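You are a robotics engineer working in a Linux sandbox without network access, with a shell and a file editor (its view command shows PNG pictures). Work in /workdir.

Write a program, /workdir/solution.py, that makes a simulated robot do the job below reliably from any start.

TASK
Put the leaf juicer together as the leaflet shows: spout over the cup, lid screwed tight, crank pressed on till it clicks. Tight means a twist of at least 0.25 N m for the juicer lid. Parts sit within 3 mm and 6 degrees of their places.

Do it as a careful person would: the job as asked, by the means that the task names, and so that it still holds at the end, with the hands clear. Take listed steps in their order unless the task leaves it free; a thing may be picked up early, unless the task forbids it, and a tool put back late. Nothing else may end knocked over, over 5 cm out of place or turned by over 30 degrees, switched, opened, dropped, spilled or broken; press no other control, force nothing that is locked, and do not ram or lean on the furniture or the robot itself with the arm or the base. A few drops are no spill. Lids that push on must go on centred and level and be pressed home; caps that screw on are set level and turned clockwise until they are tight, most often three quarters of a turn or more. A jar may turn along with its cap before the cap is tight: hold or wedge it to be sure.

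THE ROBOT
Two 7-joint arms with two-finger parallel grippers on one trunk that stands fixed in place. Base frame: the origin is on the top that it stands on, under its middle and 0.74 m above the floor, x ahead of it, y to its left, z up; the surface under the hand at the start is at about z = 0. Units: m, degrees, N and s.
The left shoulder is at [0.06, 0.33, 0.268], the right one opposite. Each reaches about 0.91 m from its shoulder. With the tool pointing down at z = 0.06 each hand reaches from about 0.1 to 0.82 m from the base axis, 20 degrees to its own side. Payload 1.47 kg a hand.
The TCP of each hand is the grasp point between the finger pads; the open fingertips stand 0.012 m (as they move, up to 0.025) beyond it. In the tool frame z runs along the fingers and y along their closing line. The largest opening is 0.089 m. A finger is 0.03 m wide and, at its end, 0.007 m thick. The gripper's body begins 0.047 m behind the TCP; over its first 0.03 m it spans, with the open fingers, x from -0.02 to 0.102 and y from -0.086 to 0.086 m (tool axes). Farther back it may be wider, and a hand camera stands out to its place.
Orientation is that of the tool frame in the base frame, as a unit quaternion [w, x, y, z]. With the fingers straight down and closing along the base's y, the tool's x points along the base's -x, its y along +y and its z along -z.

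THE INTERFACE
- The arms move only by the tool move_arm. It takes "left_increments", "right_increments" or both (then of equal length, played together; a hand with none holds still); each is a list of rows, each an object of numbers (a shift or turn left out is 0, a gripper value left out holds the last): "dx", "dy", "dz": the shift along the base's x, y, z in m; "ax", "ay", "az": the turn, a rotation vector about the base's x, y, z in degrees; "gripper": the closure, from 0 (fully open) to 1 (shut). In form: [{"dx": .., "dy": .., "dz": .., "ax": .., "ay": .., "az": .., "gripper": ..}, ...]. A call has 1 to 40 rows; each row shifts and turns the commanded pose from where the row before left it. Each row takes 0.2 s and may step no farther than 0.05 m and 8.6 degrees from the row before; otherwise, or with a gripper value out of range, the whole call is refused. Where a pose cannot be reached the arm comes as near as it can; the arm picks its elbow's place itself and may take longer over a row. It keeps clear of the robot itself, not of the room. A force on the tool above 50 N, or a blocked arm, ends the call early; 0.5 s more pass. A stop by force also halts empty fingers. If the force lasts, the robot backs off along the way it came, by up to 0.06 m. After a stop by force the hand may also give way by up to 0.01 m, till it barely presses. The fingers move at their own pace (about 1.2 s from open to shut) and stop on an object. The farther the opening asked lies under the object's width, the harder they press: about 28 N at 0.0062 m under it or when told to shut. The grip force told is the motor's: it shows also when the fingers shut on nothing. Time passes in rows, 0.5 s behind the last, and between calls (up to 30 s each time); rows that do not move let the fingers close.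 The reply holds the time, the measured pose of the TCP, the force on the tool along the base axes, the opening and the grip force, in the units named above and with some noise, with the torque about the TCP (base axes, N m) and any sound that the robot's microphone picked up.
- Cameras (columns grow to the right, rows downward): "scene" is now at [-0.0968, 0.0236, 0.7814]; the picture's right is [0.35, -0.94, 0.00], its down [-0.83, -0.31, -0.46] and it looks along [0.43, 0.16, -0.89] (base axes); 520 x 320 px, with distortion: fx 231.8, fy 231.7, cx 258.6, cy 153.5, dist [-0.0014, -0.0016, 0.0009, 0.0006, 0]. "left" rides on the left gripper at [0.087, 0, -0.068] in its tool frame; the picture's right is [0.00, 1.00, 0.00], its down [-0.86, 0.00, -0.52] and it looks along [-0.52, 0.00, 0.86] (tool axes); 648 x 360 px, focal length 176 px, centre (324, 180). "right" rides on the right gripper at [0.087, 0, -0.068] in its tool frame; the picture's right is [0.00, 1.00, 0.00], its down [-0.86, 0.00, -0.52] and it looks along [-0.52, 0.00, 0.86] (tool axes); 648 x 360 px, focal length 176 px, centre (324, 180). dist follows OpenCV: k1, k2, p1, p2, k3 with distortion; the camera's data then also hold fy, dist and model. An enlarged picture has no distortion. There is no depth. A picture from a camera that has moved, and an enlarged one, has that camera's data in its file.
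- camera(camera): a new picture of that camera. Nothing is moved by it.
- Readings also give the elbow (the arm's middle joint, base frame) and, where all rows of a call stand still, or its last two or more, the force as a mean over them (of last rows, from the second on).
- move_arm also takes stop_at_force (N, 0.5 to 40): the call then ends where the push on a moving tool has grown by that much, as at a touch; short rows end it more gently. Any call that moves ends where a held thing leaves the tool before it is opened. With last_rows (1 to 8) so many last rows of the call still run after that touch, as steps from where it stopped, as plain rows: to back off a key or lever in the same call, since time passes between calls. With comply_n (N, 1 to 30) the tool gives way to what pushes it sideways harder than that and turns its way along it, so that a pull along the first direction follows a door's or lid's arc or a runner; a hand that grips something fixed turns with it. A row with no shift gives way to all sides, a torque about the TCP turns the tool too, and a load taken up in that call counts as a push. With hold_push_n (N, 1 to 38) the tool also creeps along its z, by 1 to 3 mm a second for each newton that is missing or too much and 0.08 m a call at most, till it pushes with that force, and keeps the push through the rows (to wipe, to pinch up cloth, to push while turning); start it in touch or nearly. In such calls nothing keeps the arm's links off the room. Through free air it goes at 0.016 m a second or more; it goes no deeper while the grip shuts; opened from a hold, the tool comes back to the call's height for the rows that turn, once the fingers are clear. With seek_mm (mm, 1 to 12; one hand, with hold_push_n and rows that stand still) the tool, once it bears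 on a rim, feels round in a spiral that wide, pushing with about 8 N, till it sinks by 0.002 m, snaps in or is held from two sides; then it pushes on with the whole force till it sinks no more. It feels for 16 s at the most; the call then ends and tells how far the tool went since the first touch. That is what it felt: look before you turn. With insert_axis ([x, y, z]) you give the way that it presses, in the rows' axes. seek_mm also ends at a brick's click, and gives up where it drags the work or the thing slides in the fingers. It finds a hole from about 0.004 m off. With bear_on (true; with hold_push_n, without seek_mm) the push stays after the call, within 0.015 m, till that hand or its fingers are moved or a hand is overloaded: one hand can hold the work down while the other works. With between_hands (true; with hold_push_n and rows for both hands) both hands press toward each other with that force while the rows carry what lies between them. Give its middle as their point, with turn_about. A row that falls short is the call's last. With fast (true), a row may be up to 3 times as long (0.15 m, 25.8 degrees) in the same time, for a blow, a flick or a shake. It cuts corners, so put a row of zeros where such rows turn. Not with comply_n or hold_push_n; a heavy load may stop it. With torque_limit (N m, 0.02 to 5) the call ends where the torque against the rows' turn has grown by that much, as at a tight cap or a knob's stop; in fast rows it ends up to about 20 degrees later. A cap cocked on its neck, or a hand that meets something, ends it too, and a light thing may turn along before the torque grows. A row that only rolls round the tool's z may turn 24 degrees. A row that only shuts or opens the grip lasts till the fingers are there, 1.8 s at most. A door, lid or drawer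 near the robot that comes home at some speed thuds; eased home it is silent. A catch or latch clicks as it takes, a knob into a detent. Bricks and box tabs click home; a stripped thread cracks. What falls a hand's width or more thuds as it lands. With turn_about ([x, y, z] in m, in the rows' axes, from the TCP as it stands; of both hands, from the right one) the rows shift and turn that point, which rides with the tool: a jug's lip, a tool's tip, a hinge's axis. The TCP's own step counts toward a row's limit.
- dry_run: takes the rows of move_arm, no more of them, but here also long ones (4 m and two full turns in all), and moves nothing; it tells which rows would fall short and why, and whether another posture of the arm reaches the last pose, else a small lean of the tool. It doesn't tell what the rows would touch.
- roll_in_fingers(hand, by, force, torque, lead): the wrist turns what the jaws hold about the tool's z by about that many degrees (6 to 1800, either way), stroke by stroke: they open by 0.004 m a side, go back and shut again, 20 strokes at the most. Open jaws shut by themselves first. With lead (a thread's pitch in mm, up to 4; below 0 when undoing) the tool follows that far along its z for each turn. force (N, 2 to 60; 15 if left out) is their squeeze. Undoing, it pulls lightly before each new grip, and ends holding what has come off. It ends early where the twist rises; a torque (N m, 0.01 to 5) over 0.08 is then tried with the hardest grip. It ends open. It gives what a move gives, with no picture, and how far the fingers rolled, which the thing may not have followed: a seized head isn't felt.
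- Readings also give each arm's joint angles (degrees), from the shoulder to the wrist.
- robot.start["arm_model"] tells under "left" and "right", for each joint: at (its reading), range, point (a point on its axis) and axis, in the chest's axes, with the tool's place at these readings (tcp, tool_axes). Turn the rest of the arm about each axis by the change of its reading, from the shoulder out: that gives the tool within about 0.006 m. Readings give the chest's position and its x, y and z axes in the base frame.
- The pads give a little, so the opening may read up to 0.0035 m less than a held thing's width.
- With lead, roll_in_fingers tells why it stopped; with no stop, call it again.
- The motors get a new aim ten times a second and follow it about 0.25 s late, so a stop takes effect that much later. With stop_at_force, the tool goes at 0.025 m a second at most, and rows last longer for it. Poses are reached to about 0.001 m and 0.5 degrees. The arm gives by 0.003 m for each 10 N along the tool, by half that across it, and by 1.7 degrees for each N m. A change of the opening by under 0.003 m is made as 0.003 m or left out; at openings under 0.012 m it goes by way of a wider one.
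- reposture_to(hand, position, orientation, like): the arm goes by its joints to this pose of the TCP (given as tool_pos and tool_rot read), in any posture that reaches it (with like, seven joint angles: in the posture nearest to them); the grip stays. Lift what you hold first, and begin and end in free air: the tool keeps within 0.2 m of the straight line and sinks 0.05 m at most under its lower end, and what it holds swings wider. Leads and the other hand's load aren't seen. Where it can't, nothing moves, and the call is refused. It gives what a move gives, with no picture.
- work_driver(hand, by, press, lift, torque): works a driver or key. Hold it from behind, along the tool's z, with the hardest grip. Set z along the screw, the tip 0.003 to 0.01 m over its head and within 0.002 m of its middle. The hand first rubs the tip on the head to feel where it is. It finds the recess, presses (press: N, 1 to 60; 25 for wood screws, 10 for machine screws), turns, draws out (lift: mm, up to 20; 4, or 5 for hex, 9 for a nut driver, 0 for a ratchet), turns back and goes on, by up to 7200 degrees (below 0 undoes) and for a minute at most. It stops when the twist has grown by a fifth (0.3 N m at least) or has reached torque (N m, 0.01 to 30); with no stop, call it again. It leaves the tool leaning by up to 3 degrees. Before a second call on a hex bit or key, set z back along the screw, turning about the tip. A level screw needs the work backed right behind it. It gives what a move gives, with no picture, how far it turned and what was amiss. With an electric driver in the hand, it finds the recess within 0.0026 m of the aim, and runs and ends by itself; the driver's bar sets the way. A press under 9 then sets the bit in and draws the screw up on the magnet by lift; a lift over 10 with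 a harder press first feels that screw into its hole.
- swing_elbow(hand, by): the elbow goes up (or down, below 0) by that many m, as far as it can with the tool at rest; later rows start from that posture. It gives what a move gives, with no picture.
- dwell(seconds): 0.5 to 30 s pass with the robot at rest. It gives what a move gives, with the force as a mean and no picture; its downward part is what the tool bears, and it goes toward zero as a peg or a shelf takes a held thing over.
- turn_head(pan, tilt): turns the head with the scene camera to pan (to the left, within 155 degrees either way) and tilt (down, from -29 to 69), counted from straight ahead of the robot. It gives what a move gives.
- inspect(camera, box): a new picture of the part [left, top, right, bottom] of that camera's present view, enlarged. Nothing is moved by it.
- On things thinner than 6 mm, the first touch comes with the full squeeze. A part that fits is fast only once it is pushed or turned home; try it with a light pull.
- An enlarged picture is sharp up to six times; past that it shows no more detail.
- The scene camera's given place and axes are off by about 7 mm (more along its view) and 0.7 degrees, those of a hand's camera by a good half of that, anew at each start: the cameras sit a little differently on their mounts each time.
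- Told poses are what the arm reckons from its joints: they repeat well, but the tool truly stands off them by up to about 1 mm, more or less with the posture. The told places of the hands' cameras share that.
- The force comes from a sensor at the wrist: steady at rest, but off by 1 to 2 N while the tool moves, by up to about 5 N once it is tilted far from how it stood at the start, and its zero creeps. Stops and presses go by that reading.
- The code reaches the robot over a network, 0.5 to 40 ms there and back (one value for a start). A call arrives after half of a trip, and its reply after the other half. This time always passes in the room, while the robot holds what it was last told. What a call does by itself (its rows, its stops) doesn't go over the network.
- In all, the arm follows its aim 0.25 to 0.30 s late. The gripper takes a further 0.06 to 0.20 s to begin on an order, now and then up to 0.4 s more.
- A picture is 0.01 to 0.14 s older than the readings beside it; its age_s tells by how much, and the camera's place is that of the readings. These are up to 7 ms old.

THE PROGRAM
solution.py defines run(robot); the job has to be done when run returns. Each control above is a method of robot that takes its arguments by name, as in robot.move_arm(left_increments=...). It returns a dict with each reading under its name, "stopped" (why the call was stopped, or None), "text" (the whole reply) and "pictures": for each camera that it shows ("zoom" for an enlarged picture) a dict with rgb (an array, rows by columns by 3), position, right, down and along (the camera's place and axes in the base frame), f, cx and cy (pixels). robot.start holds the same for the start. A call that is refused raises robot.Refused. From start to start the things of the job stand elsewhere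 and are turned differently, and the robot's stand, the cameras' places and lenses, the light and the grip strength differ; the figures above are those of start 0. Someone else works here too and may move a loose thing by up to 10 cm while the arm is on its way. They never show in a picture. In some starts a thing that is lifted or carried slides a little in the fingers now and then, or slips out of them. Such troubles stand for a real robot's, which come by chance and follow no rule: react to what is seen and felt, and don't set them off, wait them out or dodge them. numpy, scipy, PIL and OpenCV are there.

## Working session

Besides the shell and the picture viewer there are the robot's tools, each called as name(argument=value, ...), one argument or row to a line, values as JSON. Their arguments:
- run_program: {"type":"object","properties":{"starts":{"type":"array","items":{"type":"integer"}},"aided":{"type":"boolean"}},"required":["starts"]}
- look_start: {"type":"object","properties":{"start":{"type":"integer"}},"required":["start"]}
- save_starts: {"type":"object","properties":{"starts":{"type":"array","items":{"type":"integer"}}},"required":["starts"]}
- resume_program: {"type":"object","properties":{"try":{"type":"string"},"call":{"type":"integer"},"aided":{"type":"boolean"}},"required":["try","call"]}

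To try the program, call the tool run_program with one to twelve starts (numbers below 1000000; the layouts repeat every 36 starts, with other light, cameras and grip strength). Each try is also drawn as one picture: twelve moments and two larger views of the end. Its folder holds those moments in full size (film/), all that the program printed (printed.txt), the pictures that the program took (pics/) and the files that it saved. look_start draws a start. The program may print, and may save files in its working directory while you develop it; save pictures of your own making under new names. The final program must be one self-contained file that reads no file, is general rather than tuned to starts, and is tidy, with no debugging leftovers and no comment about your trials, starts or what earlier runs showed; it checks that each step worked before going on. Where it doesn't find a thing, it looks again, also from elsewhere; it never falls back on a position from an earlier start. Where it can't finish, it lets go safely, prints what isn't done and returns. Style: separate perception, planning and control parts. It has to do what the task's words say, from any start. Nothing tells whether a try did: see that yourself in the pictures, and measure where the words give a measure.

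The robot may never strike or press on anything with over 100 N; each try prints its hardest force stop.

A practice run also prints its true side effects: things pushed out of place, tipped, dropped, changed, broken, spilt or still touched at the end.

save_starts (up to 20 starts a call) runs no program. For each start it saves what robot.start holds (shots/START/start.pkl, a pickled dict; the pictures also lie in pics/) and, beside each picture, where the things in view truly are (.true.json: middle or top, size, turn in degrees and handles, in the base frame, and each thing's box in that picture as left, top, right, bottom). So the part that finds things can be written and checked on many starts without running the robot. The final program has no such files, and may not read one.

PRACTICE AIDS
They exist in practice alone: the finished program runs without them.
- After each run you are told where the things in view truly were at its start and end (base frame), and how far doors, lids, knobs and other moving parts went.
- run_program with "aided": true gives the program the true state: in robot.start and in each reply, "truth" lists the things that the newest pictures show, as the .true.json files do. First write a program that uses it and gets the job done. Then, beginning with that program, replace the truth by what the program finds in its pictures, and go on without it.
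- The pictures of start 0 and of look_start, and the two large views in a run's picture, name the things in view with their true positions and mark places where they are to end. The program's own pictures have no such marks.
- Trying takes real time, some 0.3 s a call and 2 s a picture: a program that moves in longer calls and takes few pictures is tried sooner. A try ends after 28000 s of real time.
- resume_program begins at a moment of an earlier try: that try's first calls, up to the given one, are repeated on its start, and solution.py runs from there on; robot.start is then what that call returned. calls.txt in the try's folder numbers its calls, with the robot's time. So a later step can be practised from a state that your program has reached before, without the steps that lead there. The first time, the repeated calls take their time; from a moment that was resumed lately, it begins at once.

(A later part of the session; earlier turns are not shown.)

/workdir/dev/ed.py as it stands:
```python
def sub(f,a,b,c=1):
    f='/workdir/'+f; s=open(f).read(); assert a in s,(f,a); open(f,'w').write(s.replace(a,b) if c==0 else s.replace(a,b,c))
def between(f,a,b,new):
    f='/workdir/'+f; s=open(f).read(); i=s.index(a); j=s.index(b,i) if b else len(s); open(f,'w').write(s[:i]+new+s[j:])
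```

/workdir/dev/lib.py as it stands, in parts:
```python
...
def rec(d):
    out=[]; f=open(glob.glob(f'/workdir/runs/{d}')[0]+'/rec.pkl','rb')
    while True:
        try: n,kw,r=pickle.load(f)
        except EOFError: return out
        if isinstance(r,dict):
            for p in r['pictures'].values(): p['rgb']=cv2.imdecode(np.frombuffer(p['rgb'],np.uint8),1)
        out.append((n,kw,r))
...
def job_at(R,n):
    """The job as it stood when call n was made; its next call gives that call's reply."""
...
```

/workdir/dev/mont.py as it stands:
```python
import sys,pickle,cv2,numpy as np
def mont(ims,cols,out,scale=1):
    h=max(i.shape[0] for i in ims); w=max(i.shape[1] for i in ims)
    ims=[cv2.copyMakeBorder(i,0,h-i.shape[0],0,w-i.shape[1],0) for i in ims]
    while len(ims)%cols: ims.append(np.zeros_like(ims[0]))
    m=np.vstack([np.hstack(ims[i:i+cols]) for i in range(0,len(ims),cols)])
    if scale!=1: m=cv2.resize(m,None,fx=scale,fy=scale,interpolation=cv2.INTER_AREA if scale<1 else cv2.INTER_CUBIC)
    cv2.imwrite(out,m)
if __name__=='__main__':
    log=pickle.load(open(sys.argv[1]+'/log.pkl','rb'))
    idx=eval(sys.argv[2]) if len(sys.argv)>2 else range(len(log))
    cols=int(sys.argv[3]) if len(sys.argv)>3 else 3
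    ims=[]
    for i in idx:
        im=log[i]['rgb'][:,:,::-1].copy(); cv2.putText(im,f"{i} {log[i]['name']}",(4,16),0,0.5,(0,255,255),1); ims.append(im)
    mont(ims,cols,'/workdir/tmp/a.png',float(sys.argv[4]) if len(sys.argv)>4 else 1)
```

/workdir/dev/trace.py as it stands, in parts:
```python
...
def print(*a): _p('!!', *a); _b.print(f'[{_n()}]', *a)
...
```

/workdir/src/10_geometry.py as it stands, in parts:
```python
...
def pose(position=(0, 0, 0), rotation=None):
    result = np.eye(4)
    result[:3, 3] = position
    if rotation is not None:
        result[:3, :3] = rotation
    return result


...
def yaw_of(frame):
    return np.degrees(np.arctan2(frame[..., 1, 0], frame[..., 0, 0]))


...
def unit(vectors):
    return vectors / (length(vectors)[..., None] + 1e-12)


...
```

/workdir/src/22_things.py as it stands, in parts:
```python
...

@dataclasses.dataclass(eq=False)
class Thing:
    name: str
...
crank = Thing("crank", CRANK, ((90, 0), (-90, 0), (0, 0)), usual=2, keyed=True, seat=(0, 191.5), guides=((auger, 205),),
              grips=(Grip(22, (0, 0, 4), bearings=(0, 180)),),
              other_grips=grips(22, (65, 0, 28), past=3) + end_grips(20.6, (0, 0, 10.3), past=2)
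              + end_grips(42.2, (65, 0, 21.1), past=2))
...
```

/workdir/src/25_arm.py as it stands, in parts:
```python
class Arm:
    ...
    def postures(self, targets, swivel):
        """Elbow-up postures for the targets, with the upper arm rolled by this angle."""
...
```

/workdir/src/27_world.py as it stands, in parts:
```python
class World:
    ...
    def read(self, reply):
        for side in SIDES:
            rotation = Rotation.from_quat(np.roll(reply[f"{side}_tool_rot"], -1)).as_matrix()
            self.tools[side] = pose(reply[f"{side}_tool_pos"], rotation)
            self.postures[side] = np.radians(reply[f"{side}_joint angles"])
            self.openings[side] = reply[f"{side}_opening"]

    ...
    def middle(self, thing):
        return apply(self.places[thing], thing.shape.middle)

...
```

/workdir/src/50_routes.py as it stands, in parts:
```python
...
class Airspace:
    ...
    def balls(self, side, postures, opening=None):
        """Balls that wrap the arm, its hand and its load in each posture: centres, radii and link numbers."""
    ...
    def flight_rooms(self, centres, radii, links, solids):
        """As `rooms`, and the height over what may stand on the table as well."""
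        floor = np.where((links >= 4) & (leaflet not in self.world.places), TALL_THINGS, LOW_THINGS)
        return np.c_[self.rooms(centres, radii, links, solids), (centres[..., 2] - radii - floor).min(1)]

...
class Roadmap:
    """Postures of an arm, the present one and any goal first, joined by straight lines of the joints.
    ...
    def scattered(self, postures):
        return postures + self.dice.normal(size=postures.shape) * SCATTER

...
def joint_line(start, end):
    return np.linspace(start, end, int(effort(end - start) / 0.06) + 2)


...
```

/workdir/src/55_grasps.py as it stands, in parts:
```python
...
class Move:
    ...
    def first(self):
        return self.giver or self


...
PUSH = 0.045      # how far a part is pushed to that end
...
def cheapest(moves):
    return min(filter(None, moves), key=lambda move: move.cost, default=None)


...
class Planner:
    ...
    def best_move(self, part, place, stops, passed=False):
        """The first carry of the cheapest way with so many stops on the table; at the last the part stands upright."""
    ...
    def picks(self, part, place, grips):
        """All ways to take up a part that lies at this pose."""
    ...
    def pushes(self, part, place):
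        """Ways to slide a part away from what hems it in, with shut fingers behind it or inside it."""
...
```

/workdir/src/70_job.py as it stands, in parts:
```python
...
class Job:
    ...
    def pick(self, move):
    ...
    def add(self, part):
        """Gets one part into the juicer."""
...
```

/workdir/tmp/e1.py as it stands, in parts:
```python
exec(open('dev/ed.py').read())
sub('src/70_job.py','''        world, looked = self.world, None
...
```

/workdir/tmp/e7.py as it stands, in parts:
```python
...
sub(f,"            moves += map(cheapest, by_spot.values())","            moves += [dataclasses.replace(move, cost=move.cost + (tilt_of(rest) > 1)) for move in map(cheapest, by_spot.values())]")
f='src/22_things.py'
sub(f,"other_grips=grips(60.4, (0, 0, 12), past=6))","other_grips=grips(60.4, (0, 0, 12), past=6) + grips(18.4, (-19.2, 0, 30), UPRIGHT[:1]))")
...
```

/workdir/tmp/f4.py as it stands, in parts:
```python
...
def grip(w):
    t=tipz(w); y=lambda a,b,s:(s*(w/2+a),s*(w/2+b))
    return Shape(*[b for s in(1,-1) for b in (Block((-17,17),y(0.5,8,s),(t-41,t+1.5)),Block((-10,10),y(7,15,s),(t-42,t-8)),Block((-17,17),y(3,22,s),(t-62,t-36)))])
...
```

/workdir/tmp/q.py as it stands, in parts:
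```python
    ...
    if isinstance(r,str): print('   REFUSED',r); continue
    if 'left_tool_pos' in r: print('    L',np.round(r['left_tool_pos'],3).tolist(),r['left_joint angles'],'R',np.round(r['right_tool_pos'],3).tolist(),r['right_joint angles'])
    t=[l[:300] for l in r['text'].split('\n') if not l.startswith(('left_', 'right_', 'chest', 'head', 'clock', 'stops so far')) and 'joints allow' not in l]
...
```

View /workdir/runs/032_start49/film.png

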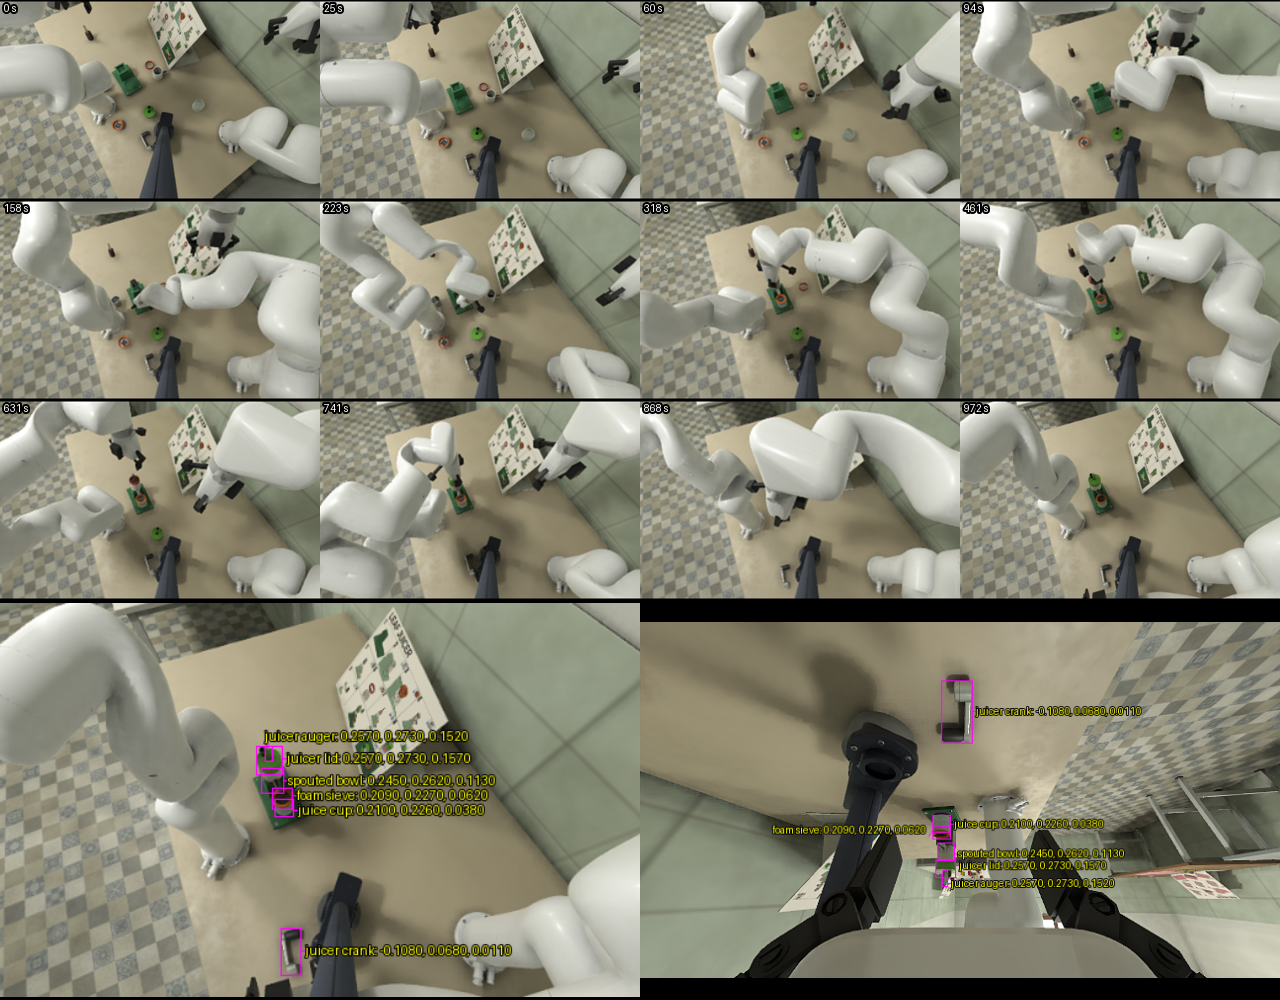

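```bash
cd /workdir; for r in 025_start13 026_start13 027_start13; do echo $r; grep -h "plan crank\|identify .* crank\|!!" runs/$r/trace.txt | cut -c1-150; done; cat > tmp/nw2.py <<'EOF'
exec(open('/workdir/dev/lib.py').read())
R=rec('032_start49'); j=job_at(R,544); w=j.world; P=j.planner
w.places[crank]=job_at(R,554).world.places.get(crank,w.places[crank])
j2=job_at(R,543); w.places[crank]=j2.world.places[crank]; place=w.places[crank]; print(place[:3,3],w.middle(crank))
ms=P.pushes(crank,place); by={}
for m in ms:
    way=tuple(np.round(unit((m.drop.tool-m.pick.tool)[:3,3]),2)); 
    if way not in by or m.cost<by[way].cost: by[way]=m
for way,m in by.items():
    t=time.time(); pl=pose(PUSH*np.array(way))@place; w.places[crank]=pl
    b=cheapest([P.best_move(crank,pl,*a) for a in ((0,False),(1,False),(0,True),(1,True),(2,False))])
    print(way,m.side,'%.1f'%m.cost, b and (b.first.side,round(b.cost,1)),'%.1fs'%(time.time()-t))
EOF
python3 tmp/nw2.py
```

```text
025_start13
026_start13
[351] plan crank left pitch 0 0 from giver 90 [380.   0. 300.] yaw 0 tilt 90.0 seat cost 14.8 (1.2 0.0) 1.2s
[357] identify right crank [-57.2  66.5] -> ('crank', '[-95.   61.2  11. ] yaw 41 tilt 90.0') (cra 90 0.69) 
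[409] !! The juicer is put together.
[410] !! cpu 32.4
027_start13
[38] identify scene crank [-58.   67.5] -> ('crank', '[-96.1  62.9  11. ] yaw 40 tilt 90.0') (cra 90 0.77) 
[339] plan crank left pitch 0 0 from giver 90 [380.   0. 300.] yaw 0 tilt 90.0 seat cost 14.7 (1.2 0.0) 1.2s
[345] identify right crank [-56.8  66.4] -> ('crank', '[-94.8  60.7  11. ] yaw 41 tilt 90.0') (cra 90 0.72) 
[395] !! The juicer is put together.
[396] !! cpu 32.2grep: runs/025_start13/trace.txt: No such file or directory
Traceback (most recent call last):
  File "/workdir/tmp/nw2.py", line 3, in <module>
    w.places[crank]=job_at(R,554).world.places.get(crank,w.places[crank])
                                                         ~~~~~~~~^^^^^^^
KeyError: Thing(name='crank', shape=<__main__.Shape object at 0x7f1fb81327b0>, rests=((90, 0), (-90, 0), (0, 0)), usual=2, plain=False, keyed=True, grips=(Grip(width=22, point=(0, 0, 4), pitch=0, roll=0, past=0, aside=0, corner=0, spare=16, bearings=(0, 180)),), other_grips=(Grip(width=22, point=(65, 0, 28), pitch=0, roll=0, past=0.0, aside=0, corner=0, spare=16, bearings=(0, 15, 30, 45, 60, 75, 90, 105, 120, 135, 150, 165, 180, 195, 210, 225, 240, 255, 270, 285, 300, 315, 330, 345)), Grip(width=22, point=(65, 0, 28), pitch=25, roll=0, past=1.2678547852220983, aside=0, corner=0, spare=16, bearings=(0, 15, 30, 45, 60, 75, 90, 105, 120, 135, 150, 165, 180, 195, 210, 225, 240, 255, 270, 285, 300, 315, 330, 345)), Grip(width=22, point=(65, 0, 28), pitch=-25, roll=0, past=1.2678547852220983, aside=0, corner=0, spare=16, bearings=(0, 15, 30, 45, 60, 75, 90, 105, 120, 135, 150, 165, 180, 195, 210, 225, 240, 255, 270, 285, 300, 315, 330, 345)), Grip(width=22, point=(65, 0, 28), pitch=45, roll=0, past=2.1213203435596424, aside=0, corner=0, spare=16, bearings=(0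, 15, 30, 45, 60, 75, 90, 105, 120, 135, 150, 165, 180, 195, 210, 225, 240, 255, 270, 285, 300, 315, 330, 345)), Grip(width=22, point=(65, 0, 28), pitch=-45, roll=0, past=2.1213203435596424, aside=0, corner=0, spare=16, bearings=(0, 15, 30, 45, 60, 75, 90, 105, 120, 135, 150, 165, 180, 195, 210, 225, 240, 255, 270, 285, 300, 315, 330, 345)), Grip(width=22, point=(65, 0, 28), pitch=65, roll=0, past=2.7189233611099497, aside=0, corner=0, spare=16, bearings=(0, 15, 30, 45, 60, 75, 90, 105, 120, 135, 150, 165, 180, 195, 210, 225, 240, 255, 270, 285, 300, 315, 330, 345)), Grip(width=22, point=(65, 0, 28), pitch=-65, roll=0, past=2.7189233611099497, aside=0, corner=0, spare=16, bearings=(0, 15, 30, 45, 60, 75, 90, 105, 120, 135, 150, 165, 180, 195, 210, 225, 240, 255, 270, 285, 300, 315, 330, 345)), Grip(width=22, point=(65, 0, 28), pitch=90, roll=0, past=3.0, aside=0, corner=0, spare=16, bearings=(0, 15, 30, 45, 60, 75, 90, 105, 120, 135, 150, 165, 180, 195, 210, 225, 240, 255, 270, 285, 300, 315, 330, 345)), Grip(width=22, point=(65, 0, 28), pitch=-90, roll=0, past=3.0, aside=0, corner=0, spare=16, bearings=(0, 15, 30, 45, 60, 75, 90, 105, 120, 135, 150, 165, 180, 195, 210, 225, 240, 255, 270, 285, 300, 315, 330, 345)), Grip(width=22, point=(65, 0, 28), pitch=115, roll=0, past=2.71892336110995, aside=0, corner=0, spare=16, bearings=(0, 15, 30, 45, 60, 75, 90, 105, 120, 135, 150, 165, 180, 195, 210, 225, 240, 255, 270, 285, 300, 315, 330, 345)), Grip(width=22, point=(65, 0, 28), pitch=-115, roll=0, past=2.71892336110995, aside=0, corner=0, spare=16, bearings=(0, 15, 30, 45, 60, 75, 90, 105, 120, 135, 150, 165, 180, 195, 210, 225, 240, 255, 270, 285, 300, 315, 330, 345)), Grip(width=22, point=(65, 0, 28), pitch=135, roll=0, past=2.121320343559643, aside=0, corner=0, spare=16,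 bearings=(0, 15, 30, 45, 60, 75, 90, 105, 120, 135, 150, 165, 180, 195, 210, 225, 240, 255, 270, 285, 300, 315, 330, 345)), Grip(width=22, point=(65, 0, 28), pitch=-135, roll=0, past=2.121320343559643, aside=0, corner=0, spare=16, bearings=(0, 15, 30, 45, 60, 75, 90, 105, 120, 135, 150, 165, 180, 195, 210, 225, 240, 255, 270, 285, 300, 315, 330, 345)), Grip(width=22, point=(65, 0, 28), pitch=155, roll=0, past=1.2678547852220985, aside=0, corner=0, spare=16, bearings=(0, 15, 30, 45, 60, 75, 90, 105, 120, 135, 150, 165, 180, 195, 210, 225, 240, 255, 270, 285, 300, 315, 330, 345)), Grip(width=22, point=(65, 0, 28), pitch=-155, roll=0, past=1.2678547852220985, aside=0, corner=0, spare=16, bearings=(0, 15, 30, 45, 60, 75, 90, 105, 120, 135, 150, 165, 180, 195, 210, 225, 240, 255, 270, 285, 300, 315, 330, 345)), Grip(width=22, point=(65, 0, 28), pitch=180, roll=0, past=3.6739403974420594e-16, aside=0, corner=0, spare=16, bearings=(0, 15, 30, 45, 60, 75, 90, 105, 120, 135, 150, 165, 180, 195, 210, 225, 240, 255, 270, 285, 300, 315, 330, 345)), Grip(width=20.6, point=(0, 0, 10.3), pitch=90, roll=90, past=2, aside=0, corner=0, spare=16, bearings=(0, 15, 30, 45, 60, 75, 90, 105, 120, 135, 150, 165, 180, 195, 210, 225, 240, 255, 270, 285, 300, 315, 330, 345)), Grip(width=20.6, point=(0, 0, 10.3), pitch=90, roll=-90, past=2, aside=0, corner=0, spare=16, bearings=(0, 15, 30, 45, 60, 75, 90, 105, 120, 135, 150, 165, 180, 195, 210, 225, 240, 255, 270, 285, 300, 315, 330, 345)), Grip(width=42.2, point=(65, 0, 21.1), pitch=90, roll=90, past=2, aside=0, corner=0, spare=16, bearings=(0, 15, 30, 45, 60, 75, 90, 105, 120, 135, 150, 165, 180, 195, 210, 225, 240, 255, 270, 285, 300, 315, 330, 345)), Grip(width=42.2, point=(65, 0, 21.1), pitch=90, roll=-90, past=2, aside=0, corner=0, spare=16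, bearings=(0, 15, 30, 45, 60, 75, 90, 105, 120, 135, 150, 165, 180, 195, 210, 225, 240, 255, 270, 285, 300, 315, 330, 345))), seat=(0, 191.5), guides=((Thing(name='auger', shape=<__main__.Shape object at 0x7f1fb881a300>, rests=((0, 0), (90, 0)), usual=1, plain=True, keyed=False, grips=(Grip(width=12, point=(0, 0, 76), pitch=0, roll=0, past=0.0, aside=0, corner=0, spare=16, bearings=(0, 15, 30, 45, 60, 75, 90, 105, 120, 135, 150, 165, 180, 195, 210, 225, 240, 255, 270, 285, 300, 315, 330, 345)), Grip(width=12, point=(0, 0, 76), pitch=25, roll=0, past=0.0, aside=0, corner=0, spare=16, bearings=(0, 15, 30, 45, 60, 75, 90, 105, 120, 135, 150, 165, 180, 195, 210, 225, 240, 255, 270, 285, 300, 315, 330, 345)), Grip(width=12, point=(0, 0, 76), pitch=-25, roll=0, past=0.0, aside=0, corner=0, spare=16, bearings=(0, 15, 30, 45, 60, 75, 90, 105, 120, 135, 150, 165, 180, 195, 210, 225, 240, 255, 270, 285, 300, 315, 330, 345))), other_grips=(Grip(width=12, point=(0, 0, 80), pitch=45, roll=0, past=3.5355339059327373, aside=0, corner=0, spare=16, bearings=(0, 15, 30, 45, 60, 75, 90, 105, 120, 135, 150, 165, 180, 195, 210, 225, 240, 255, 270, 285, 300, 315, 330, 345)), Grip(width=12, point=(0, 0, 80), pitch=-45, roll=0, past=3.5355339059327373, aside=0, corner=0, spare=16, bearings=(0, 15, 30, 45, 60, 75, 90, 105, 120, 135, 150, 165, 180, 195, 210, 225, 240, 255, 270, 285, 300, 315, 330, 345)), Grip(width=12, point=(0, 0, 80), pitch=65, roll=0, past=4.531538935183249, aside=0, corner=0, spare=16, bearings=(0, 15, 30, 45, 60, 75, 90, 105, 120, 135, 150, 165, 180, 195, 210, 225, 240, 255, 270, 285, 300, 315, 330, 345)), Grip(width=12, point=(0, 0, 80), pitch=-65, roll=0, past=4.531538935183249, aside=0, corner=0, spare=16, bearings=(0, 15, 30, 45, 60, 75, 90, 105, 120, 135, 150, 165, 180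, 195, 210, 225, 240, 255, 270, 285, 300, 315, 330, 345)), Grip(width=12, point=(0, 0, 80), pitch=90, roll=0, past=5.0, aside=0, corner=0, spare=16, bearings=(0, 15, 30, 45, 60, 75, 90, 105, 120, 135, 150, 165, 180, 195, 210, 225, 240, 255, 270, 285, 300, 315, 330, 345)), Grip(width=12, point=(0, 0, 80), pitch=-90, roll=0, past=5.0, aside=0, corner=0, spare=16, bearings=(0, 15, 30, 45, 60, 75, 90, 105, 120, 135, 150, 165, 180, 195, 210, 225, 240, 255, 270, 285, 300, 315, 330, 345)), Grip(width=12, point=(0, 0, 80), pitch=115, roll=0, past=4.53153893518325, aside=0, corner=0, spare=16, bearings=(0, 15, 30, 45, 60, 75, 90, 105, 120, 135, 150, 165, 180, 195, 210, 225, 240, 255, 270, 285, 300, 315, 330, 345)), Grip(width=12, point=(0, 0, 80), pitch=-115, roll=0, past=4.53153893518325, aside=0, corner=0, spare=16, bearings=(0, 15, 30, 45, 60, 75, 90, 105, 120, 135, 150, 165, 180, 195, 210, 225, 240, 255, 270, 285, 300, 315, 330, 345)), Grip(width=12, point=(0, 0, 80), pitch=135, roll=0, past=3.5355339059327378, aside=0, corner=0, spare=16, bearings=(0, 15, 30, 45, 60, 75, 90, 105, 120, 135, 150, 165, 180, 195, 210, 225, 240, 255, 270, 285, 300, 315, 330, 345)), Grip(width=12, point=(0, 0, 80), pitch=-135, roll=0, past=3.5355339059327378, aside=0, corner=0, spare=16, bearings=(0, 15, 30, 45, 60, 75, 90, 105, 120, 135, 150, 165, 180, 195, 210, 225, 240, 255, 270, 285, 300, 315, 330, 345)), Grip(width=12, point=(0, 0, 80), pitch=155, roll=0, past=2.1130913087034973, aside=0, corner=0, spare=16, bearings=(0, 15, 30, 45, 60, 75, 90, 105, 120, 135, 150, 165, 180, 195, 210, 225, 240, 255, 270, 285, 300, 315, 330, 345)), Grip(width=12, point=(0, 0, 80), pitch=-155, roll=0, past=2.1130913087034973, aside=0, corner=0, spare=16, bearings=(0, 15, 30, 45, 60, 75, 90, 105, 120, 135, 150, 165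, 180, 195, 210, 225, 240, 255, 270, 285, 300, 315, 330, 345)), Grip(width=12, point=(0, 0, 80), pitch=180, roll=0, past=6.123233995736766e-16, aside=0, corner=0, spare=16, bearings=(0, 15, 30, 45, 60, 75, 90, 105, 120, 135, 150, 165, 180, 195, 210, 225, 240, 255, 270, 285, 300, 315, 330, 345)), Grip(width=35.2, point=(0, 0, 30), pitch=0, roll=0, past=0.0, aside=0, corner=0, spare=16, bearings=(0, 15, 30, 45, 60, 75, 90, 105, 120, 135, 150, 165, 180, 195, 210, 225, 240, 255, 270, 285, 300, 315, 330, 345)), Grip(width=35.2, point=(0, 0, 30), pitch=25, roll=0, past=2.1130913087034973, aside=0, corner=0, spare=16, bearings=(0, 15, 30, 45, 60, 75, 90, 105, 120, 135, 150, 165, 180, 195, 210, 225, 240, 255, 270, 285, 300, 315, 330, 345)), Grip(width=35.2, point=(0, 0, 30), pitch=-25, roll=0, past=2.1130913087034973, aside=0, corner=0, spare=16, bearings=(0, 15, 30, 45, 60, 75, 90, 105, 120, 135, 150, 165, 180, 195, 210, 225, 240, 255, 270, 285, 300, 315, 330, 345)), Grip(width=35.2, point=(0, 0, 30), pitch=45, roll=0, past=3.5355339059327373, aside=0, corner=0, spare=16, bearings=(0, 15, 30, 45, 60, 75, 90, 105, 120, 135, 150, 165, 180, 195, 210, 225, 240, 255, 270, 285, 300, 315, 330, 345)), Grip(width=35.2, point=(0, 0, 30), pitch=-45, roll=0, past=3.5355339059327373, aside=0, corner=0, spare=16, bearings=(0, 15, 30, 45, 60, 75, 90, 105, 120, 135, 150, 165, 180, 195, 210, 225, 240, 255, 270, 285, 300, 315, 330, 345)), Grip(width=35.2, point=(0, 0, 30), pitch=65, roll=0, past=4.531538935183249, aside=0, corner=0, spare=16, bearings=(0, 15, 30, 45, 60, 75, 90, 105, 120, 135, 150, 165, 180, 195, 210, 225, 240, 255, 270, 285, 300, 315, 330, 345)), Grip(width=35.2, point=(0, 0, 30), pitch=-65, roll=0, past=4.531538935183249, aside=0, corner=0, spare=16, bearings=(0, 15, 30, 45, 60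, 75, 90, 105, 120, 135, 150, 165, 180, 195, 210, 225, 240, 255, 270, 285, 300, 315, 330, 345)), Grip(width=35.2, point=(0, 0, 30), pitch=90, roll=0, past=5.0, aside=0, corner=0, spare=16, bearings=(0, 15, 30, 45, 60, 75, 90, 105, 120, 135, 150, 165, 180, 195, 210, 225, 240, 255, 270, 285, 300, 315, 330, 345)), Grip(width=35.2, point=(0, 0, 30), pitch=-90, roll=0, past=5.0, aside=0, corner=0, spare=16, bearings=(0, 15, 30, 45, 60, 75, 90, 105, 120, 135, 150, 165, 180, 195, 210, 225, 240, 255, 270, 285, 300, 315, 330, 345)), Grip(width=35.2, point=(0, 0, 30), pitch=115, roll=0, past=4.53153893518325, aside=0, corner=0, spare=16, bearings=(0, 15, 30, 45, 60, 75, 90, 105, 120, 135, 150, 165, 180, 195, 210, 225, 240, 255, 270, 285, 300, 315, 330, 345)), Grip(width=35.2, point=(0, 0, 30), pitch=-115, roll=0, past=4.53153893518325, aside=0, corner=0, spare=16, bearings=(0, 15, 30, 45, 60, 75, 90, 105, 120, 135, 150, 165, 180, 195, 210, 225, 240, 255, 270, 285, 300, 315, 330, 345)), Grip(width=35.2, point=(0, 0, 30), pitch=135, roll=0, past=3.5355339059327378, aside=0, corner=0, spare=16, bearings=(0, 15, 30, 45, 60, 75, 90, 105, 120, 135, 150, 165, 180, 195, 210, 225, 240, 255, 270, 285, 300, 315, 330, 345)), Grip(width=35.2, point=(0, 0, 30), pitch=-135, roll=0, past=3.5355339059327378, aside=0, corner=0, spare=16, bearings=(0, 15, 30, 45, 60, 75, 90, 105, 120, 135, 150, 165, 180, 195, 210, 225, 240, 255, 270, 285, 300, 315, 330, 345)), Grip(width=35.2, point=(0, 0, 30), pitch=155, roll=0, past=2.1130913087034973, aside=0, corner=0, spare=16, bearings=(0, 15, 30, 45, 60, 75, 90, 105, 120, 135, 150, 165, 180, 195, 210, 225, 240, 255, 270, 285, 300, 315, 330, 345)), Grip(width=35.2, point=(0, 0, 30), pitch=-155, roll=0, past=2.1130913087034973, aside=0, corner=0, spare=16, bearings=(0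, 15, 30, 45, 60, 75, 90, 105, 120, 135, 150, 165, 180, 195, 210, 225, 240, 255, 270, 285, 300, 315, 330, 345)), Grip(width=35.2, point=(0, 0, 30), pitch=180, roll=0, past=6.123233995736766e-16, aside=0, corner=0, spare=16, bearings=(0, 15, 30, 45, 60, 75, 90, 105, 120, 135, 150, 165, 180, 195, 210, 225, 240, 255, 270, 285, 300, 315, 330, 345))), seat=(0, 99.5), guides=((Thing(name='basket', shape=<__main__.Shape object at 0x7f1fb8116950>, rests=((0, 0), (90, 0), (180, 0)), usual=1, plain=True, keyed=False, grips=(Grip(width=43.6, point=(0, 0, 52), pitch=0, roll=0, past=0, aside=0, corner=0, spare=16, bearings=(0, 15, 30, 45, 60, 75, 90, 105, 120, 135, 150, 165, 180, 195, 210, 225, 240, 255, 270, 285, 300, 315, 330, 345)), Grip(width=43.6, point=(0, 0, 48), pitch=25, roll=0, past=0.0, aside=0, corner=0, spare=16, bearings=(0, 15, 30, 45, 60, 75, 90, 105, 120, 135, 150, 165, 180, 195, 210, 225, 240, 255, 270, 285, 300, 315, 330, 345)), Grip(width=43.6, point=(0, 0, 48), pitch=-25, roll=0, past=0.0, aside=0, corner=0, spare=16, bearings=(0, 15, 30, 45, 60, 75, 90, 105, 120, 135, 150, 165, 180, 195, 210, 225, 240, 255, 270, 285, 300, 315, 330, 345))), other_grips=(Grip(width=43.6, point=(0, 0, 31), pitch=0, roll=0, past=0.0, aside=0, corner=0, spare=16, bearings=(0, 15, 30, 45, 60, 75, 90, 105, 120, 135, 150, 165, 180, 195, 210, 225, 240, 255, 270, 285, 300, 315, 330, 345)), Grip(width=43.6, point=(0, 0, 31), pitch=25, roll=0, past=3.3809460939255955, aside=0, corner=0, spare=16, bearings=(0, 15, 30, 45, 60, 75, 90, 105, 120, 135, 150, 165, 180, 195, 210, 225, 240, 255, 270, 285, 300, 315, 330, 345)), Grip(width=43.6, point=(0, 0, 31), pitch=-25, roll=0, past=3.3809460939255955, aside=0, corner=0, spare=16, bearings=(0, 15, 30, 45, 60, 75, 90, 105, 120, 135, 150, 165, 180,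 195, 210, 225, 240, 255, 270, 285, 300, 315, 330, 345)), Grip(width=43.6, point=(0, 0, 31), pitch=45, roll=0, past=5.65685424949238, aside=0, corner=0, spare=16, bearings=(0, 15, 30, 45, 60, 75, 90, 105, 120, 135, 150, 165, 180, 195, 210, 225, 240, 255, 270, 285, 300, 315, 330, 345)), Grip(width=43.6, point=(0, 0, 31), pitch=-45, roll=0, past=5.65685424949238, aside=0, corner=0, spare=16, bearings=(0, 15, 30, 45, 60, 75, 90, 105, 120, 135, 150, 165, 180, 195, 210, 225, 240, 255, 270, 285, 300, 315, 330, 345)), Grip(width=43.6, point=(0, 0, 31), pitch=65, roll=0, past=7.2504622962931995, aside=0, corner=0, spare=16, bearings=(0, 15, 30, 45, 60, 75, 90, 105, 120, 135, 150, 165, 180, 195, 210, 225, 240, 255, 270, 285, 300, 315, 330, 345)), Grip(width=43.6, point=(0, 0, 31), pitch=-65, roll=0, past=7.2504622962931995, aside=0, corner=0, spare=16, bearings=(0, 15, 30, 45, 60, 75, 90, 105, 120, 135, 150, 165, 180, 195, 210, 225, 240, 255, 270, 285, 300, 315, 330, 345)), Grip(width=43.6, point=(0, 0, 31), pitch=90, roll=0, past=8.0, aside=0, corner=0, spare=16, bearings=(0, 15, 30, 45, 60, 75, 90, 105, 120, 135, 150, 165, 180, 195, 210, 225, 240, 255, 270, 285, 300, 315, 330, 345)), Grip(width=43.6, point=(0, 0, 31), pitch=-90, roll=0, past=8.0, aside=0, corner=0, spare=16, bearings=(0, 15, 30, 45, 60, 75, 90, 105, 120, 135, 150, 165, 180, 195, 210, 225, 240, 255, 270, 285, 300, 315, 330, 345)), Grip(width=43.6, point=(0, 0, 31), pitch=115, roll=0, past=7.2504622962932, aside=0, corner=0, spare=16, bearings=(0, 15, 30, 45, 60, 75, 90, 105, 120, 135, 150, 165, 180, 195, 210, 225, 240, 255, 270, 285, 300, 315, 330, 345)), Grip(width=43.6, point=(0, 0, 31), pitch=-115, roll=0, past=7.2504622962932, aside=0, corner=0, spare=16, bearings=(0, 15, 30, 45, 60, 75, 90, 105, 120, 135, 150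, 165, 180, 195, 210, 225, 240, 255, 270, 285, 300, 315, 330, 345)), Grip(width=43.6, point=(0, 0, 31), pitch=135, roll=0, past=5.656854249492381, aside=0, corner=0, spare=16, bearings=(0, 15, 30, 45, 60, 75, 90, 105, 120, 135, 150, 165, 180, 195, 210, 225, 240, 255, 270, 285, 300, 315, 330, 345)), Grip(width=43.6, point=(0, 0, 31), pitch=-135, roll=0, past=5.656854249492381, aside=0, corner=0, spare=16, bearings=(0, 15, 30, 45, 60, 75, 90, 105, 120, 135, 150, 165, 180, 195, 210, 225, 240, 255, 270, 285, 300, 315, 330, 345)), Grip(width=43.6, point=(0, 0, 31), pitch=155, roll=0, past=3.380946093925596, aside=0, corner=0, spare=16, bearings=(0, 15, 30, 45, 60, 75, 90, 105, 120, 135, 150, 165, 180, 195, 210, 225, 240, 255, 270, 285, 300, 315, 330, 345)), Grip(width=43.6, point=(0, 0, 31), pitch=-155, roll=0, past=3.380946093925596, aside=0, corner=0, spare=16, bearings=(0, 15, 30, 45, 60, 75, 90, 105, 120, 135, 150, 165, 180, 195, 210, 225, 240, 255, 270, 285, 300, 315, 330, 345)), Grip(width=43.6, point=(0, 0, 31), pitch=180, roll=0, past=9.797174393178826e-16, aside=0, corner=0, spare=16, bearings=(0, 15, 30, 45, 60, 75, 90, 105, 120, 135, 150, 165, 180, 195, 210, 225, 240, 255, 270, 285, 300, 315, 330, 345)), Grip(width=61, point=(0, 0, 30.5), pitch=90, roll=90, past=4, aside=0, corner=0, spare=16, bearings=(0, 15, 30, 45, 60, 75, 90, 105, 120, 135, 150, 165, 180, 195, 210, 225, 240, 255, 270, 285, 300, 315, 330, 345)), Grip(width=61, point=(0, 0, 30.5), pitch=90, roll=-90, past=4, aside=0, corner=0, spare=16, bearings=(0, 15, 30, 45, 60, 75, 90, 105, 120, 135, 150, 165, 180, 195, 210, 225, 240, 255, 270, 285, 300, 315, 330, 345))), seat=(0, 97), guides=((Thing(name='bowl', shape=<__main__.Shape object at 0x7f1fccbfee50>, rests=((0, 0), (90, -20), (90, 200), (180, 0)),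 usual=1, plain=False, keyed=True, grips=(Grip(width=52, point=(0, 0, 46), pitch=0, roll=0, past=0.0, aside=0, corner=0, spare=16, bearings=(90, 105, 120, 135, 150, 165, 180, 195, 210, 225, 240, 255, 270)), Grip(width=52, point=(0, 0, 46), pitch=25, roll=0, past=0.0, aside=0, corner=0, spare=16, bearings=(90, 105, 120, 135, 150, 165, 180, 195, 210, 225, 240, 255, 270)), Grip(width=52, point=(0, 0, 46), pitch=-25, roll=0, past=0.0, aside=0, corner=0, spare=16, bearings=(90, 105, 120, 135, 150, 165, 180, 195, 210, 225, 240, 255, 270))), other_grips=(Grip(width=52, point=(0, 0, 49), pitch=0, roll=0, past=0.0, aside=0, corner=0, spare=16, bearings=(0, 15, 30, 45, 60, 75, 90, 105, 120, 135, 150, 165, 180, 195, 210, 225, 240, 255, 270, 285, 300, 315, 330, 345)), Grip(width=52, point=(0, 0, 49), pitch=25, roll=0, past=2.9583278321848963, aside=0, corner=0, spare=16, bearings=(0, 15, 30, 45, 60, 75, 90, 105, 120, 135, 150, 165, 180, 195, 210, 225, 240, 255, 270, 285, 300, 315, 330, 345)), Grip(width=52, point=(0, 0, 49), pitch=-25, roll=0, past=2.9583278321848963, aside=0, corner=0, spare=16, bearings=(0, 15, 30, 45, 60, 75, 90, 105, 120, 135, 150, 165, 180, 195, 210, 225, 240, 255, 270, 285, 300, 315, 330, 345)), Grip(width=52, point=(0, 0, 49), pitch=45, roll=0, past=4.949747468305832, aside=0, corner=0, spare=16, bearings=(0, 15, 30, 45, 60, 75, 90, 105, 120, 135, 150, 165, 180, 195, 210, 225, 240, 255, 270, 285, 300, 315, 330, 345)), Grip(width=52, point=(0, 0, 49), pitch=-45, roll=0, past=4.949747468305832, aside=0, corner=0, spare=16, bearings=(0, 15, 30, 45, 60, 75, 90, 105, 120, 135, 150, 165, 180, 195, 210, 225, 240, 255, 270, 285, 300, 315, 330, 345)), Grip(width=52, point=(0, 0, 49), pitch=65, roll=0, past=6.3441545092565494, aside=0, corner=0, spare=16, bearings=(0,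 15, 30, 45, 60, 75, 90, 105, 120, 135, 150, 165, 180, 195, 210, 225, 240, 255, 270, 285, 300, 315, 330, 345)), Grip(width=52, point=(0, 0, 49), pitch=-65, roll=0, past=6.3441545092565494, aside=0, corner=0, spare=16, bearings=(0, 15, 30, 45, 60, 75, 90, 105, 120, 135, 150, 165, 180, 195, 210, 225, 240, 255, 270, 285, 300, 315, 330, 345)), Grip(width=52, point=(0, 0, 49), pitch=90, roll=0, past=7.0, aside=0, corner=0, spare=16, bearings=(0, 15, 30, 45, 60, 75, 90, 105, 120, 135, 150, 165, 180, 195, 210, 225, 240, 255, 270, 285, 300, 315, 330, 345)), Grip(width=52, point=(0, 0, 49), pitch=-90, roll=0, past=7.0, aside=0, corner=0, spare=16, bearings=(0, 15, 30, 45, 60, 75, 90, 105, 120, 135, 150, 165, 180, 195, 210, 225, 240, 255, 270, 285, 300, 315, 330, 345)), Grip(width=52, point=(0, 0, 49), pitch=115, roll=0, past=6.34415450925655, aside=0, corner=0, spare=16, bearings=(0, 15, 30, 45, 60, 75, 90, 105, 120, 135, 150, 165, 180, 195, 210, 225, 240, 255, 270, 285, 300, 315, 330, 345)), Grip(width=52, point=(0, 0, 49), pitch=-115, roll=0, past=6.34415450925655, aside=0, corner=0, spare=16, bearings=(0, 15, 30, 45, 60, 75, 90, 105, 120, 135, 150, 165, 180, 195, 210, 225, 240, 255, 270, 285, 300, 315, 330, 345)), Grip(width=52, point=(0, 0, 49), pitch=135, roll=0, past=4.949747468305833, aside=0, corner=0, spare=16, bearings=(0, 15, 30, 45, 60, 75, 90, 105, 120, 135, 150, 165, 180, 195, 210, 225, 240, 255, 270, 285, 300, 315, 330, 345)), Grip(width=52, point=(0, 0, 49), pitch=-135, roll=0, past=4.949747468305833, aside=0, corner=0, spare=16, bearings=(0, 15, 30, 45, 60, 75, 90, 105, 120, 135, 150, 165, 180, 195, 210, 225, 240, 255, 270, 285, 300, 315, 330, 345)), Grip(width=52, point=(0, 0, 49), pitch=155, roll=0, past=2.9583278321848967, aside=0, corner=0, spare=16, bearings=(0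, 15, 30, 45, 60, 75, 90, 105, 120, 135, 150, 165, 180, 195, 210, 225, 240, 255, 270, 285, 300, 315, 330, 345)), Grip(width=52, point=(0, 0, 49), pitch=-155, roll=0, past=2.9583278321848967, aside=0, corner=0, spare=16, bearings=(0, 15, 30, 45, 60, 75, 90, 105, 120, 135, 150, 165, 180, 195, 210, 225, 240, 255, 270, 285, 300, 315, 330, 345)), Grip(width=52, point=(0, 0, 49), pitch=180, roll=0, past=8.572527594031472e-16, aside=0, corner=0, spare=16, bearings=(0, 15, 30, 45, 60, 75, 90, 105, 120, 135, 150, 165, 180, 195, 210, 225, 240, 255, 270, 285, 300, 315, 330, 345)), Grip(width=52, point=(0, 0, 34), pitch=115, roll=0, past=6.34415450925655, aside=0, corner=0, spare=16, bearings=(0, 15, 30, 45, 60, 75, 90, 105, 120, 135, 150, 165, 180, 195, 210, 225, 240, 255, 270, 285, 300, 315, 330, 345)), Grip(width=52, point=(0, 0, 34), pitch=-115, roll=0, past=6.34415450925655, aside=0, corner=0, spare=16, bearings=(0, 15, 30, 45, 60, 75, 90, 105, 120, 135, 150, 165, 180, 195, 210, 225, 240, 255, 270, 285, 300, 315, 330, 345)), Grip(width=52, point=(0, 0, 34), pitch=135, roll=0, past=4.949747468305833, aside=0, corner=0, spare=16, bearings=(0, 15, 30, 45, 60, 75, 90, 105, 120, 135, 150, 165, 180, 195, 210, 225, 240, 255, 270, 285, 300, 315, 330, 345)), Grip(width=52, point=(0, 0, 34), pitch=-135, roll=0, past=4.949747468305833, aside=0, corner=0, spare=16, bearings=(0, 15, 30, 45, 60, 75, 90, 105, 120, 135, 150, 165, 180, 195, 210, 225, 240, 255, 270, 285, 300, 315, 330, 345)), Grip(width=52, point=(0, 0, 34), pitch=155, roll=0, past=2.9583278321848967, aside=0, corner=0, spare=16, bearings=(0, 15, 30, 45, 60, 75, 90, 105, 120, 135, 150, 165, 180, 195, 210, 225, 240, 255, 270, 285, 300, 315, 330, 345)), Grip(width=52, point=(0, 0, 34), pitch=-155, roll=0, past=2.9583278321848967,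 aside=0, corner=0, spare=16, bearings=(0, 15, 30, 45, 60, 75, 90, 105, 120, 135, 150, 165, 180, 195, 210, 225, 240, 255, 270, 285, 300, 315, 330, 345)), Grip(width=52, point=(0, 0, 34), pitch=180, roll=0, past=8.572527594031472e-16, aside=0, corner=0, spare=16, bearings=(0, 15, 30, 45, 60, 75, 90, 105, 120, 135, 150, 165, 180, 195, 210, 225, 240, 255, 270, 285, 300, 315, 330, 345))), seat=(0, 78), guides=((Thing(name='base', shape=<__main__.Shape object at 0x7f1fb873f490>, rests=((0, 0),), usual=1, plain=False, keyed=False, grips=(), other_grips=(), seat=(0, 0), guides=()), 90),)), 148),)), 158),)), 205),))
```

```bash
cd /workdir; python3 - <<'EOF'
exec(open('dev/ed.py').read())
sub('src/22_things.py','@dataclasses.dataclass(eq=False)\nclass Thing','@dataclasses.dataclass(eq=False, repr=False)\nclass Thing')
EOF
cat > tmp/nw2.py <<'EOF'
exec(open('/workdir/dev/lib.py').read())
def opts(P,pl): return [P.best_move(crank,pl,*a) for a in ((0,False),(1,False),(0,True),(1,True),(2,False))]
for run,n in (('027_start13',339),('032_start49',537)):
    R=rec(run); j=job_at(R,n); w=j.world; P=j.planner
    place=w.places[crank]; print(run,place[:3,3]*1000,yaw_of(place),[b and round(b.cost,1) for b in opts(P,place)])
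    pk=P.picks(crank,place,crank.grips+crank.other_grips)
    print([(p.side,p.grip.width,p.grip.pitch,round(p.cost,1)) for p in sorted(pk,key=lambda p:p.cost)[:8]])
ms=P.pushes(crank,place); by={}
for m in ms:
    way=tuple(np.round(unit((m.drop.tool-m.pick.tool)[:3,3]),2).tolist()); 
    if way not in by or m.cost<by[way].cost: by[way]=m
for way,m in by.items():
    t=time.time(); pl=pose(PUSH*np.array(way))@place; w.places[crank]=pl
    b=cheapest(opts(P,pl))
    print(way,m.side,'%.1f'%m.cost, b and (b.first.side,round(b.cost,1)),'%.1fs'%(time.time()-t))
EOF
python3 tmp/nw2.py 2>&1 | cut -c1-400
```

```text
027_start13 [-95.21  60.96  11.  ] 41.02812415802054 [None, None, np.float64(14.7), np.float64(18.2), np.float64(22.2)]
[('right', 42.2, 90, np.float64(8.8))]
032_start49 [-94.71  61.64  11.  ] 39.83189121323415 [None, None, None, None, None]
[]
(0.94, 0.34, 0.0) left 34.4 ('right', np.float64(10.3)) 3.3s
(-0.77, -0.64, 0.0) right 35.2 None 0.5s
(-0.5, -0.87, 0.0) left 32.4 None 0.5s
(1.0, 0.0, 0.0) right 33.9 ('right', np.float64(12.2)) 3.1s
(-1.0, 0.0, 0.0) right 30.9 None 0.5s
(-0.94, -0.34, 0.0) right 31.4 None 0.4s
```

```bash
cd /workdir; cat > tmp/nw.py <<'EOF'
exec(open('/workdir/dev/lib.py').read())
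R=rec('032_start49'); j=job_at(R,575); w=j.world; A=j.airspace
crumbs=np.radians([R[n][2]['right_joint angles'] for n in range(557,562)])
path=np.vstack([joint_line(a,b) for a,b in zip(crumbs,crumbs[1:])])
rm=Roadmap(A,'right',w.postures['left'])
r=A.flight_rooms(*A.balls('right',path),rm.solids); print((r.min(1)*1000).round(), r.argmin(1))
ld=w.loads.pop('right'); r=A.flight_rooms(*A.balls('right',path),rm.solids); print((r.min(1)*1000).round(), r.argmin(1)); w.loads['right']=ld
for seed in range(6):
    t=time.time(); rm=Roadmap(A,'right',w.postures['left']); rm.dice=np.random.default_rng(seed)
    if seed>2: rm.add(rm.scattered(np.repeat(crumbs,20,0)))
    n=len(rm.nodes); d=np.full(n,np.inf); d[rm.first_perch:rm.first_perch+90]=0
    print(seed,rm.path(d), time.time()-t)
EOF
python3 tmp/nw.py 2>&1 | cut -c1-400
```

```text
[ 15.  22.  34.  47.  62.  77.  93. 106. 106. 106. 106. 106. 106. 106. 106. 106. 106. 106.  94.  81.  75.  75.  80.  82.  73.  63.  54.  44.  34.  34.  34.  34.  32.
  24.  19.  18.  18.   9.   2.  -5.  -9. -12. -11.  -7.   0.  10.  22.  36.  36.  34.  32.  31.  30.  31.  31.  32.  33.  35.  36.  38.  30.] [ 0  0  0  0  0  0  0 10 10 10 10 10 10 10 10 10 10 10  8  8  8  8  8  6  6  6  6  6  6  6  6  6  8  8  8  8  8  8  8  8  8  8  8  8  8  8  8  8  8  8  8  8  8  8  8  8
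  8  8  8  8 10]
[ 52.  71.  91.  99. 105. 106. 106. 106. 106. 106. 106. 106. 106. 106. 106. 106. 106. 106.  94.  81.  75.  75.  80.  82.  73.  63.  54.  44.  34.  34.  34.  34.  34.
  34.  34.  33.  33.  36.  39.  42.  46.  45.  45.  49.  54.  63.  69.  77.  77.  72.  67.  63.  59.  56.  54.  52.  50.  49.  48.  46.  42.] [ 6  6  6  0  0 10 10 10 10 10 10 10 10 10 10 10 10 10  8  8  8  8  8  6  6  6  6  6  6  6  6  6  6  6  6  6  6  6  6  6  8  8  8  8  8  8  8  8  8  8  8  8  8  8  8  8
  8  8  8  8  8]
0 None 6.1075663566589355
1 None 6.243955135345459
2 None 6.28989839553833
3 [np.int32(0), np.int32(144), np.int32(138), np.int64(20)] 0.47384095191955566
4 [np.int32(0), np.int32(144), np.int32(137), np.int64(19)] 0.46576666831970215
5 [np.int32(0), np.int32(140), np.int32(134), np.int64(20)] 0.41141366958618164
```

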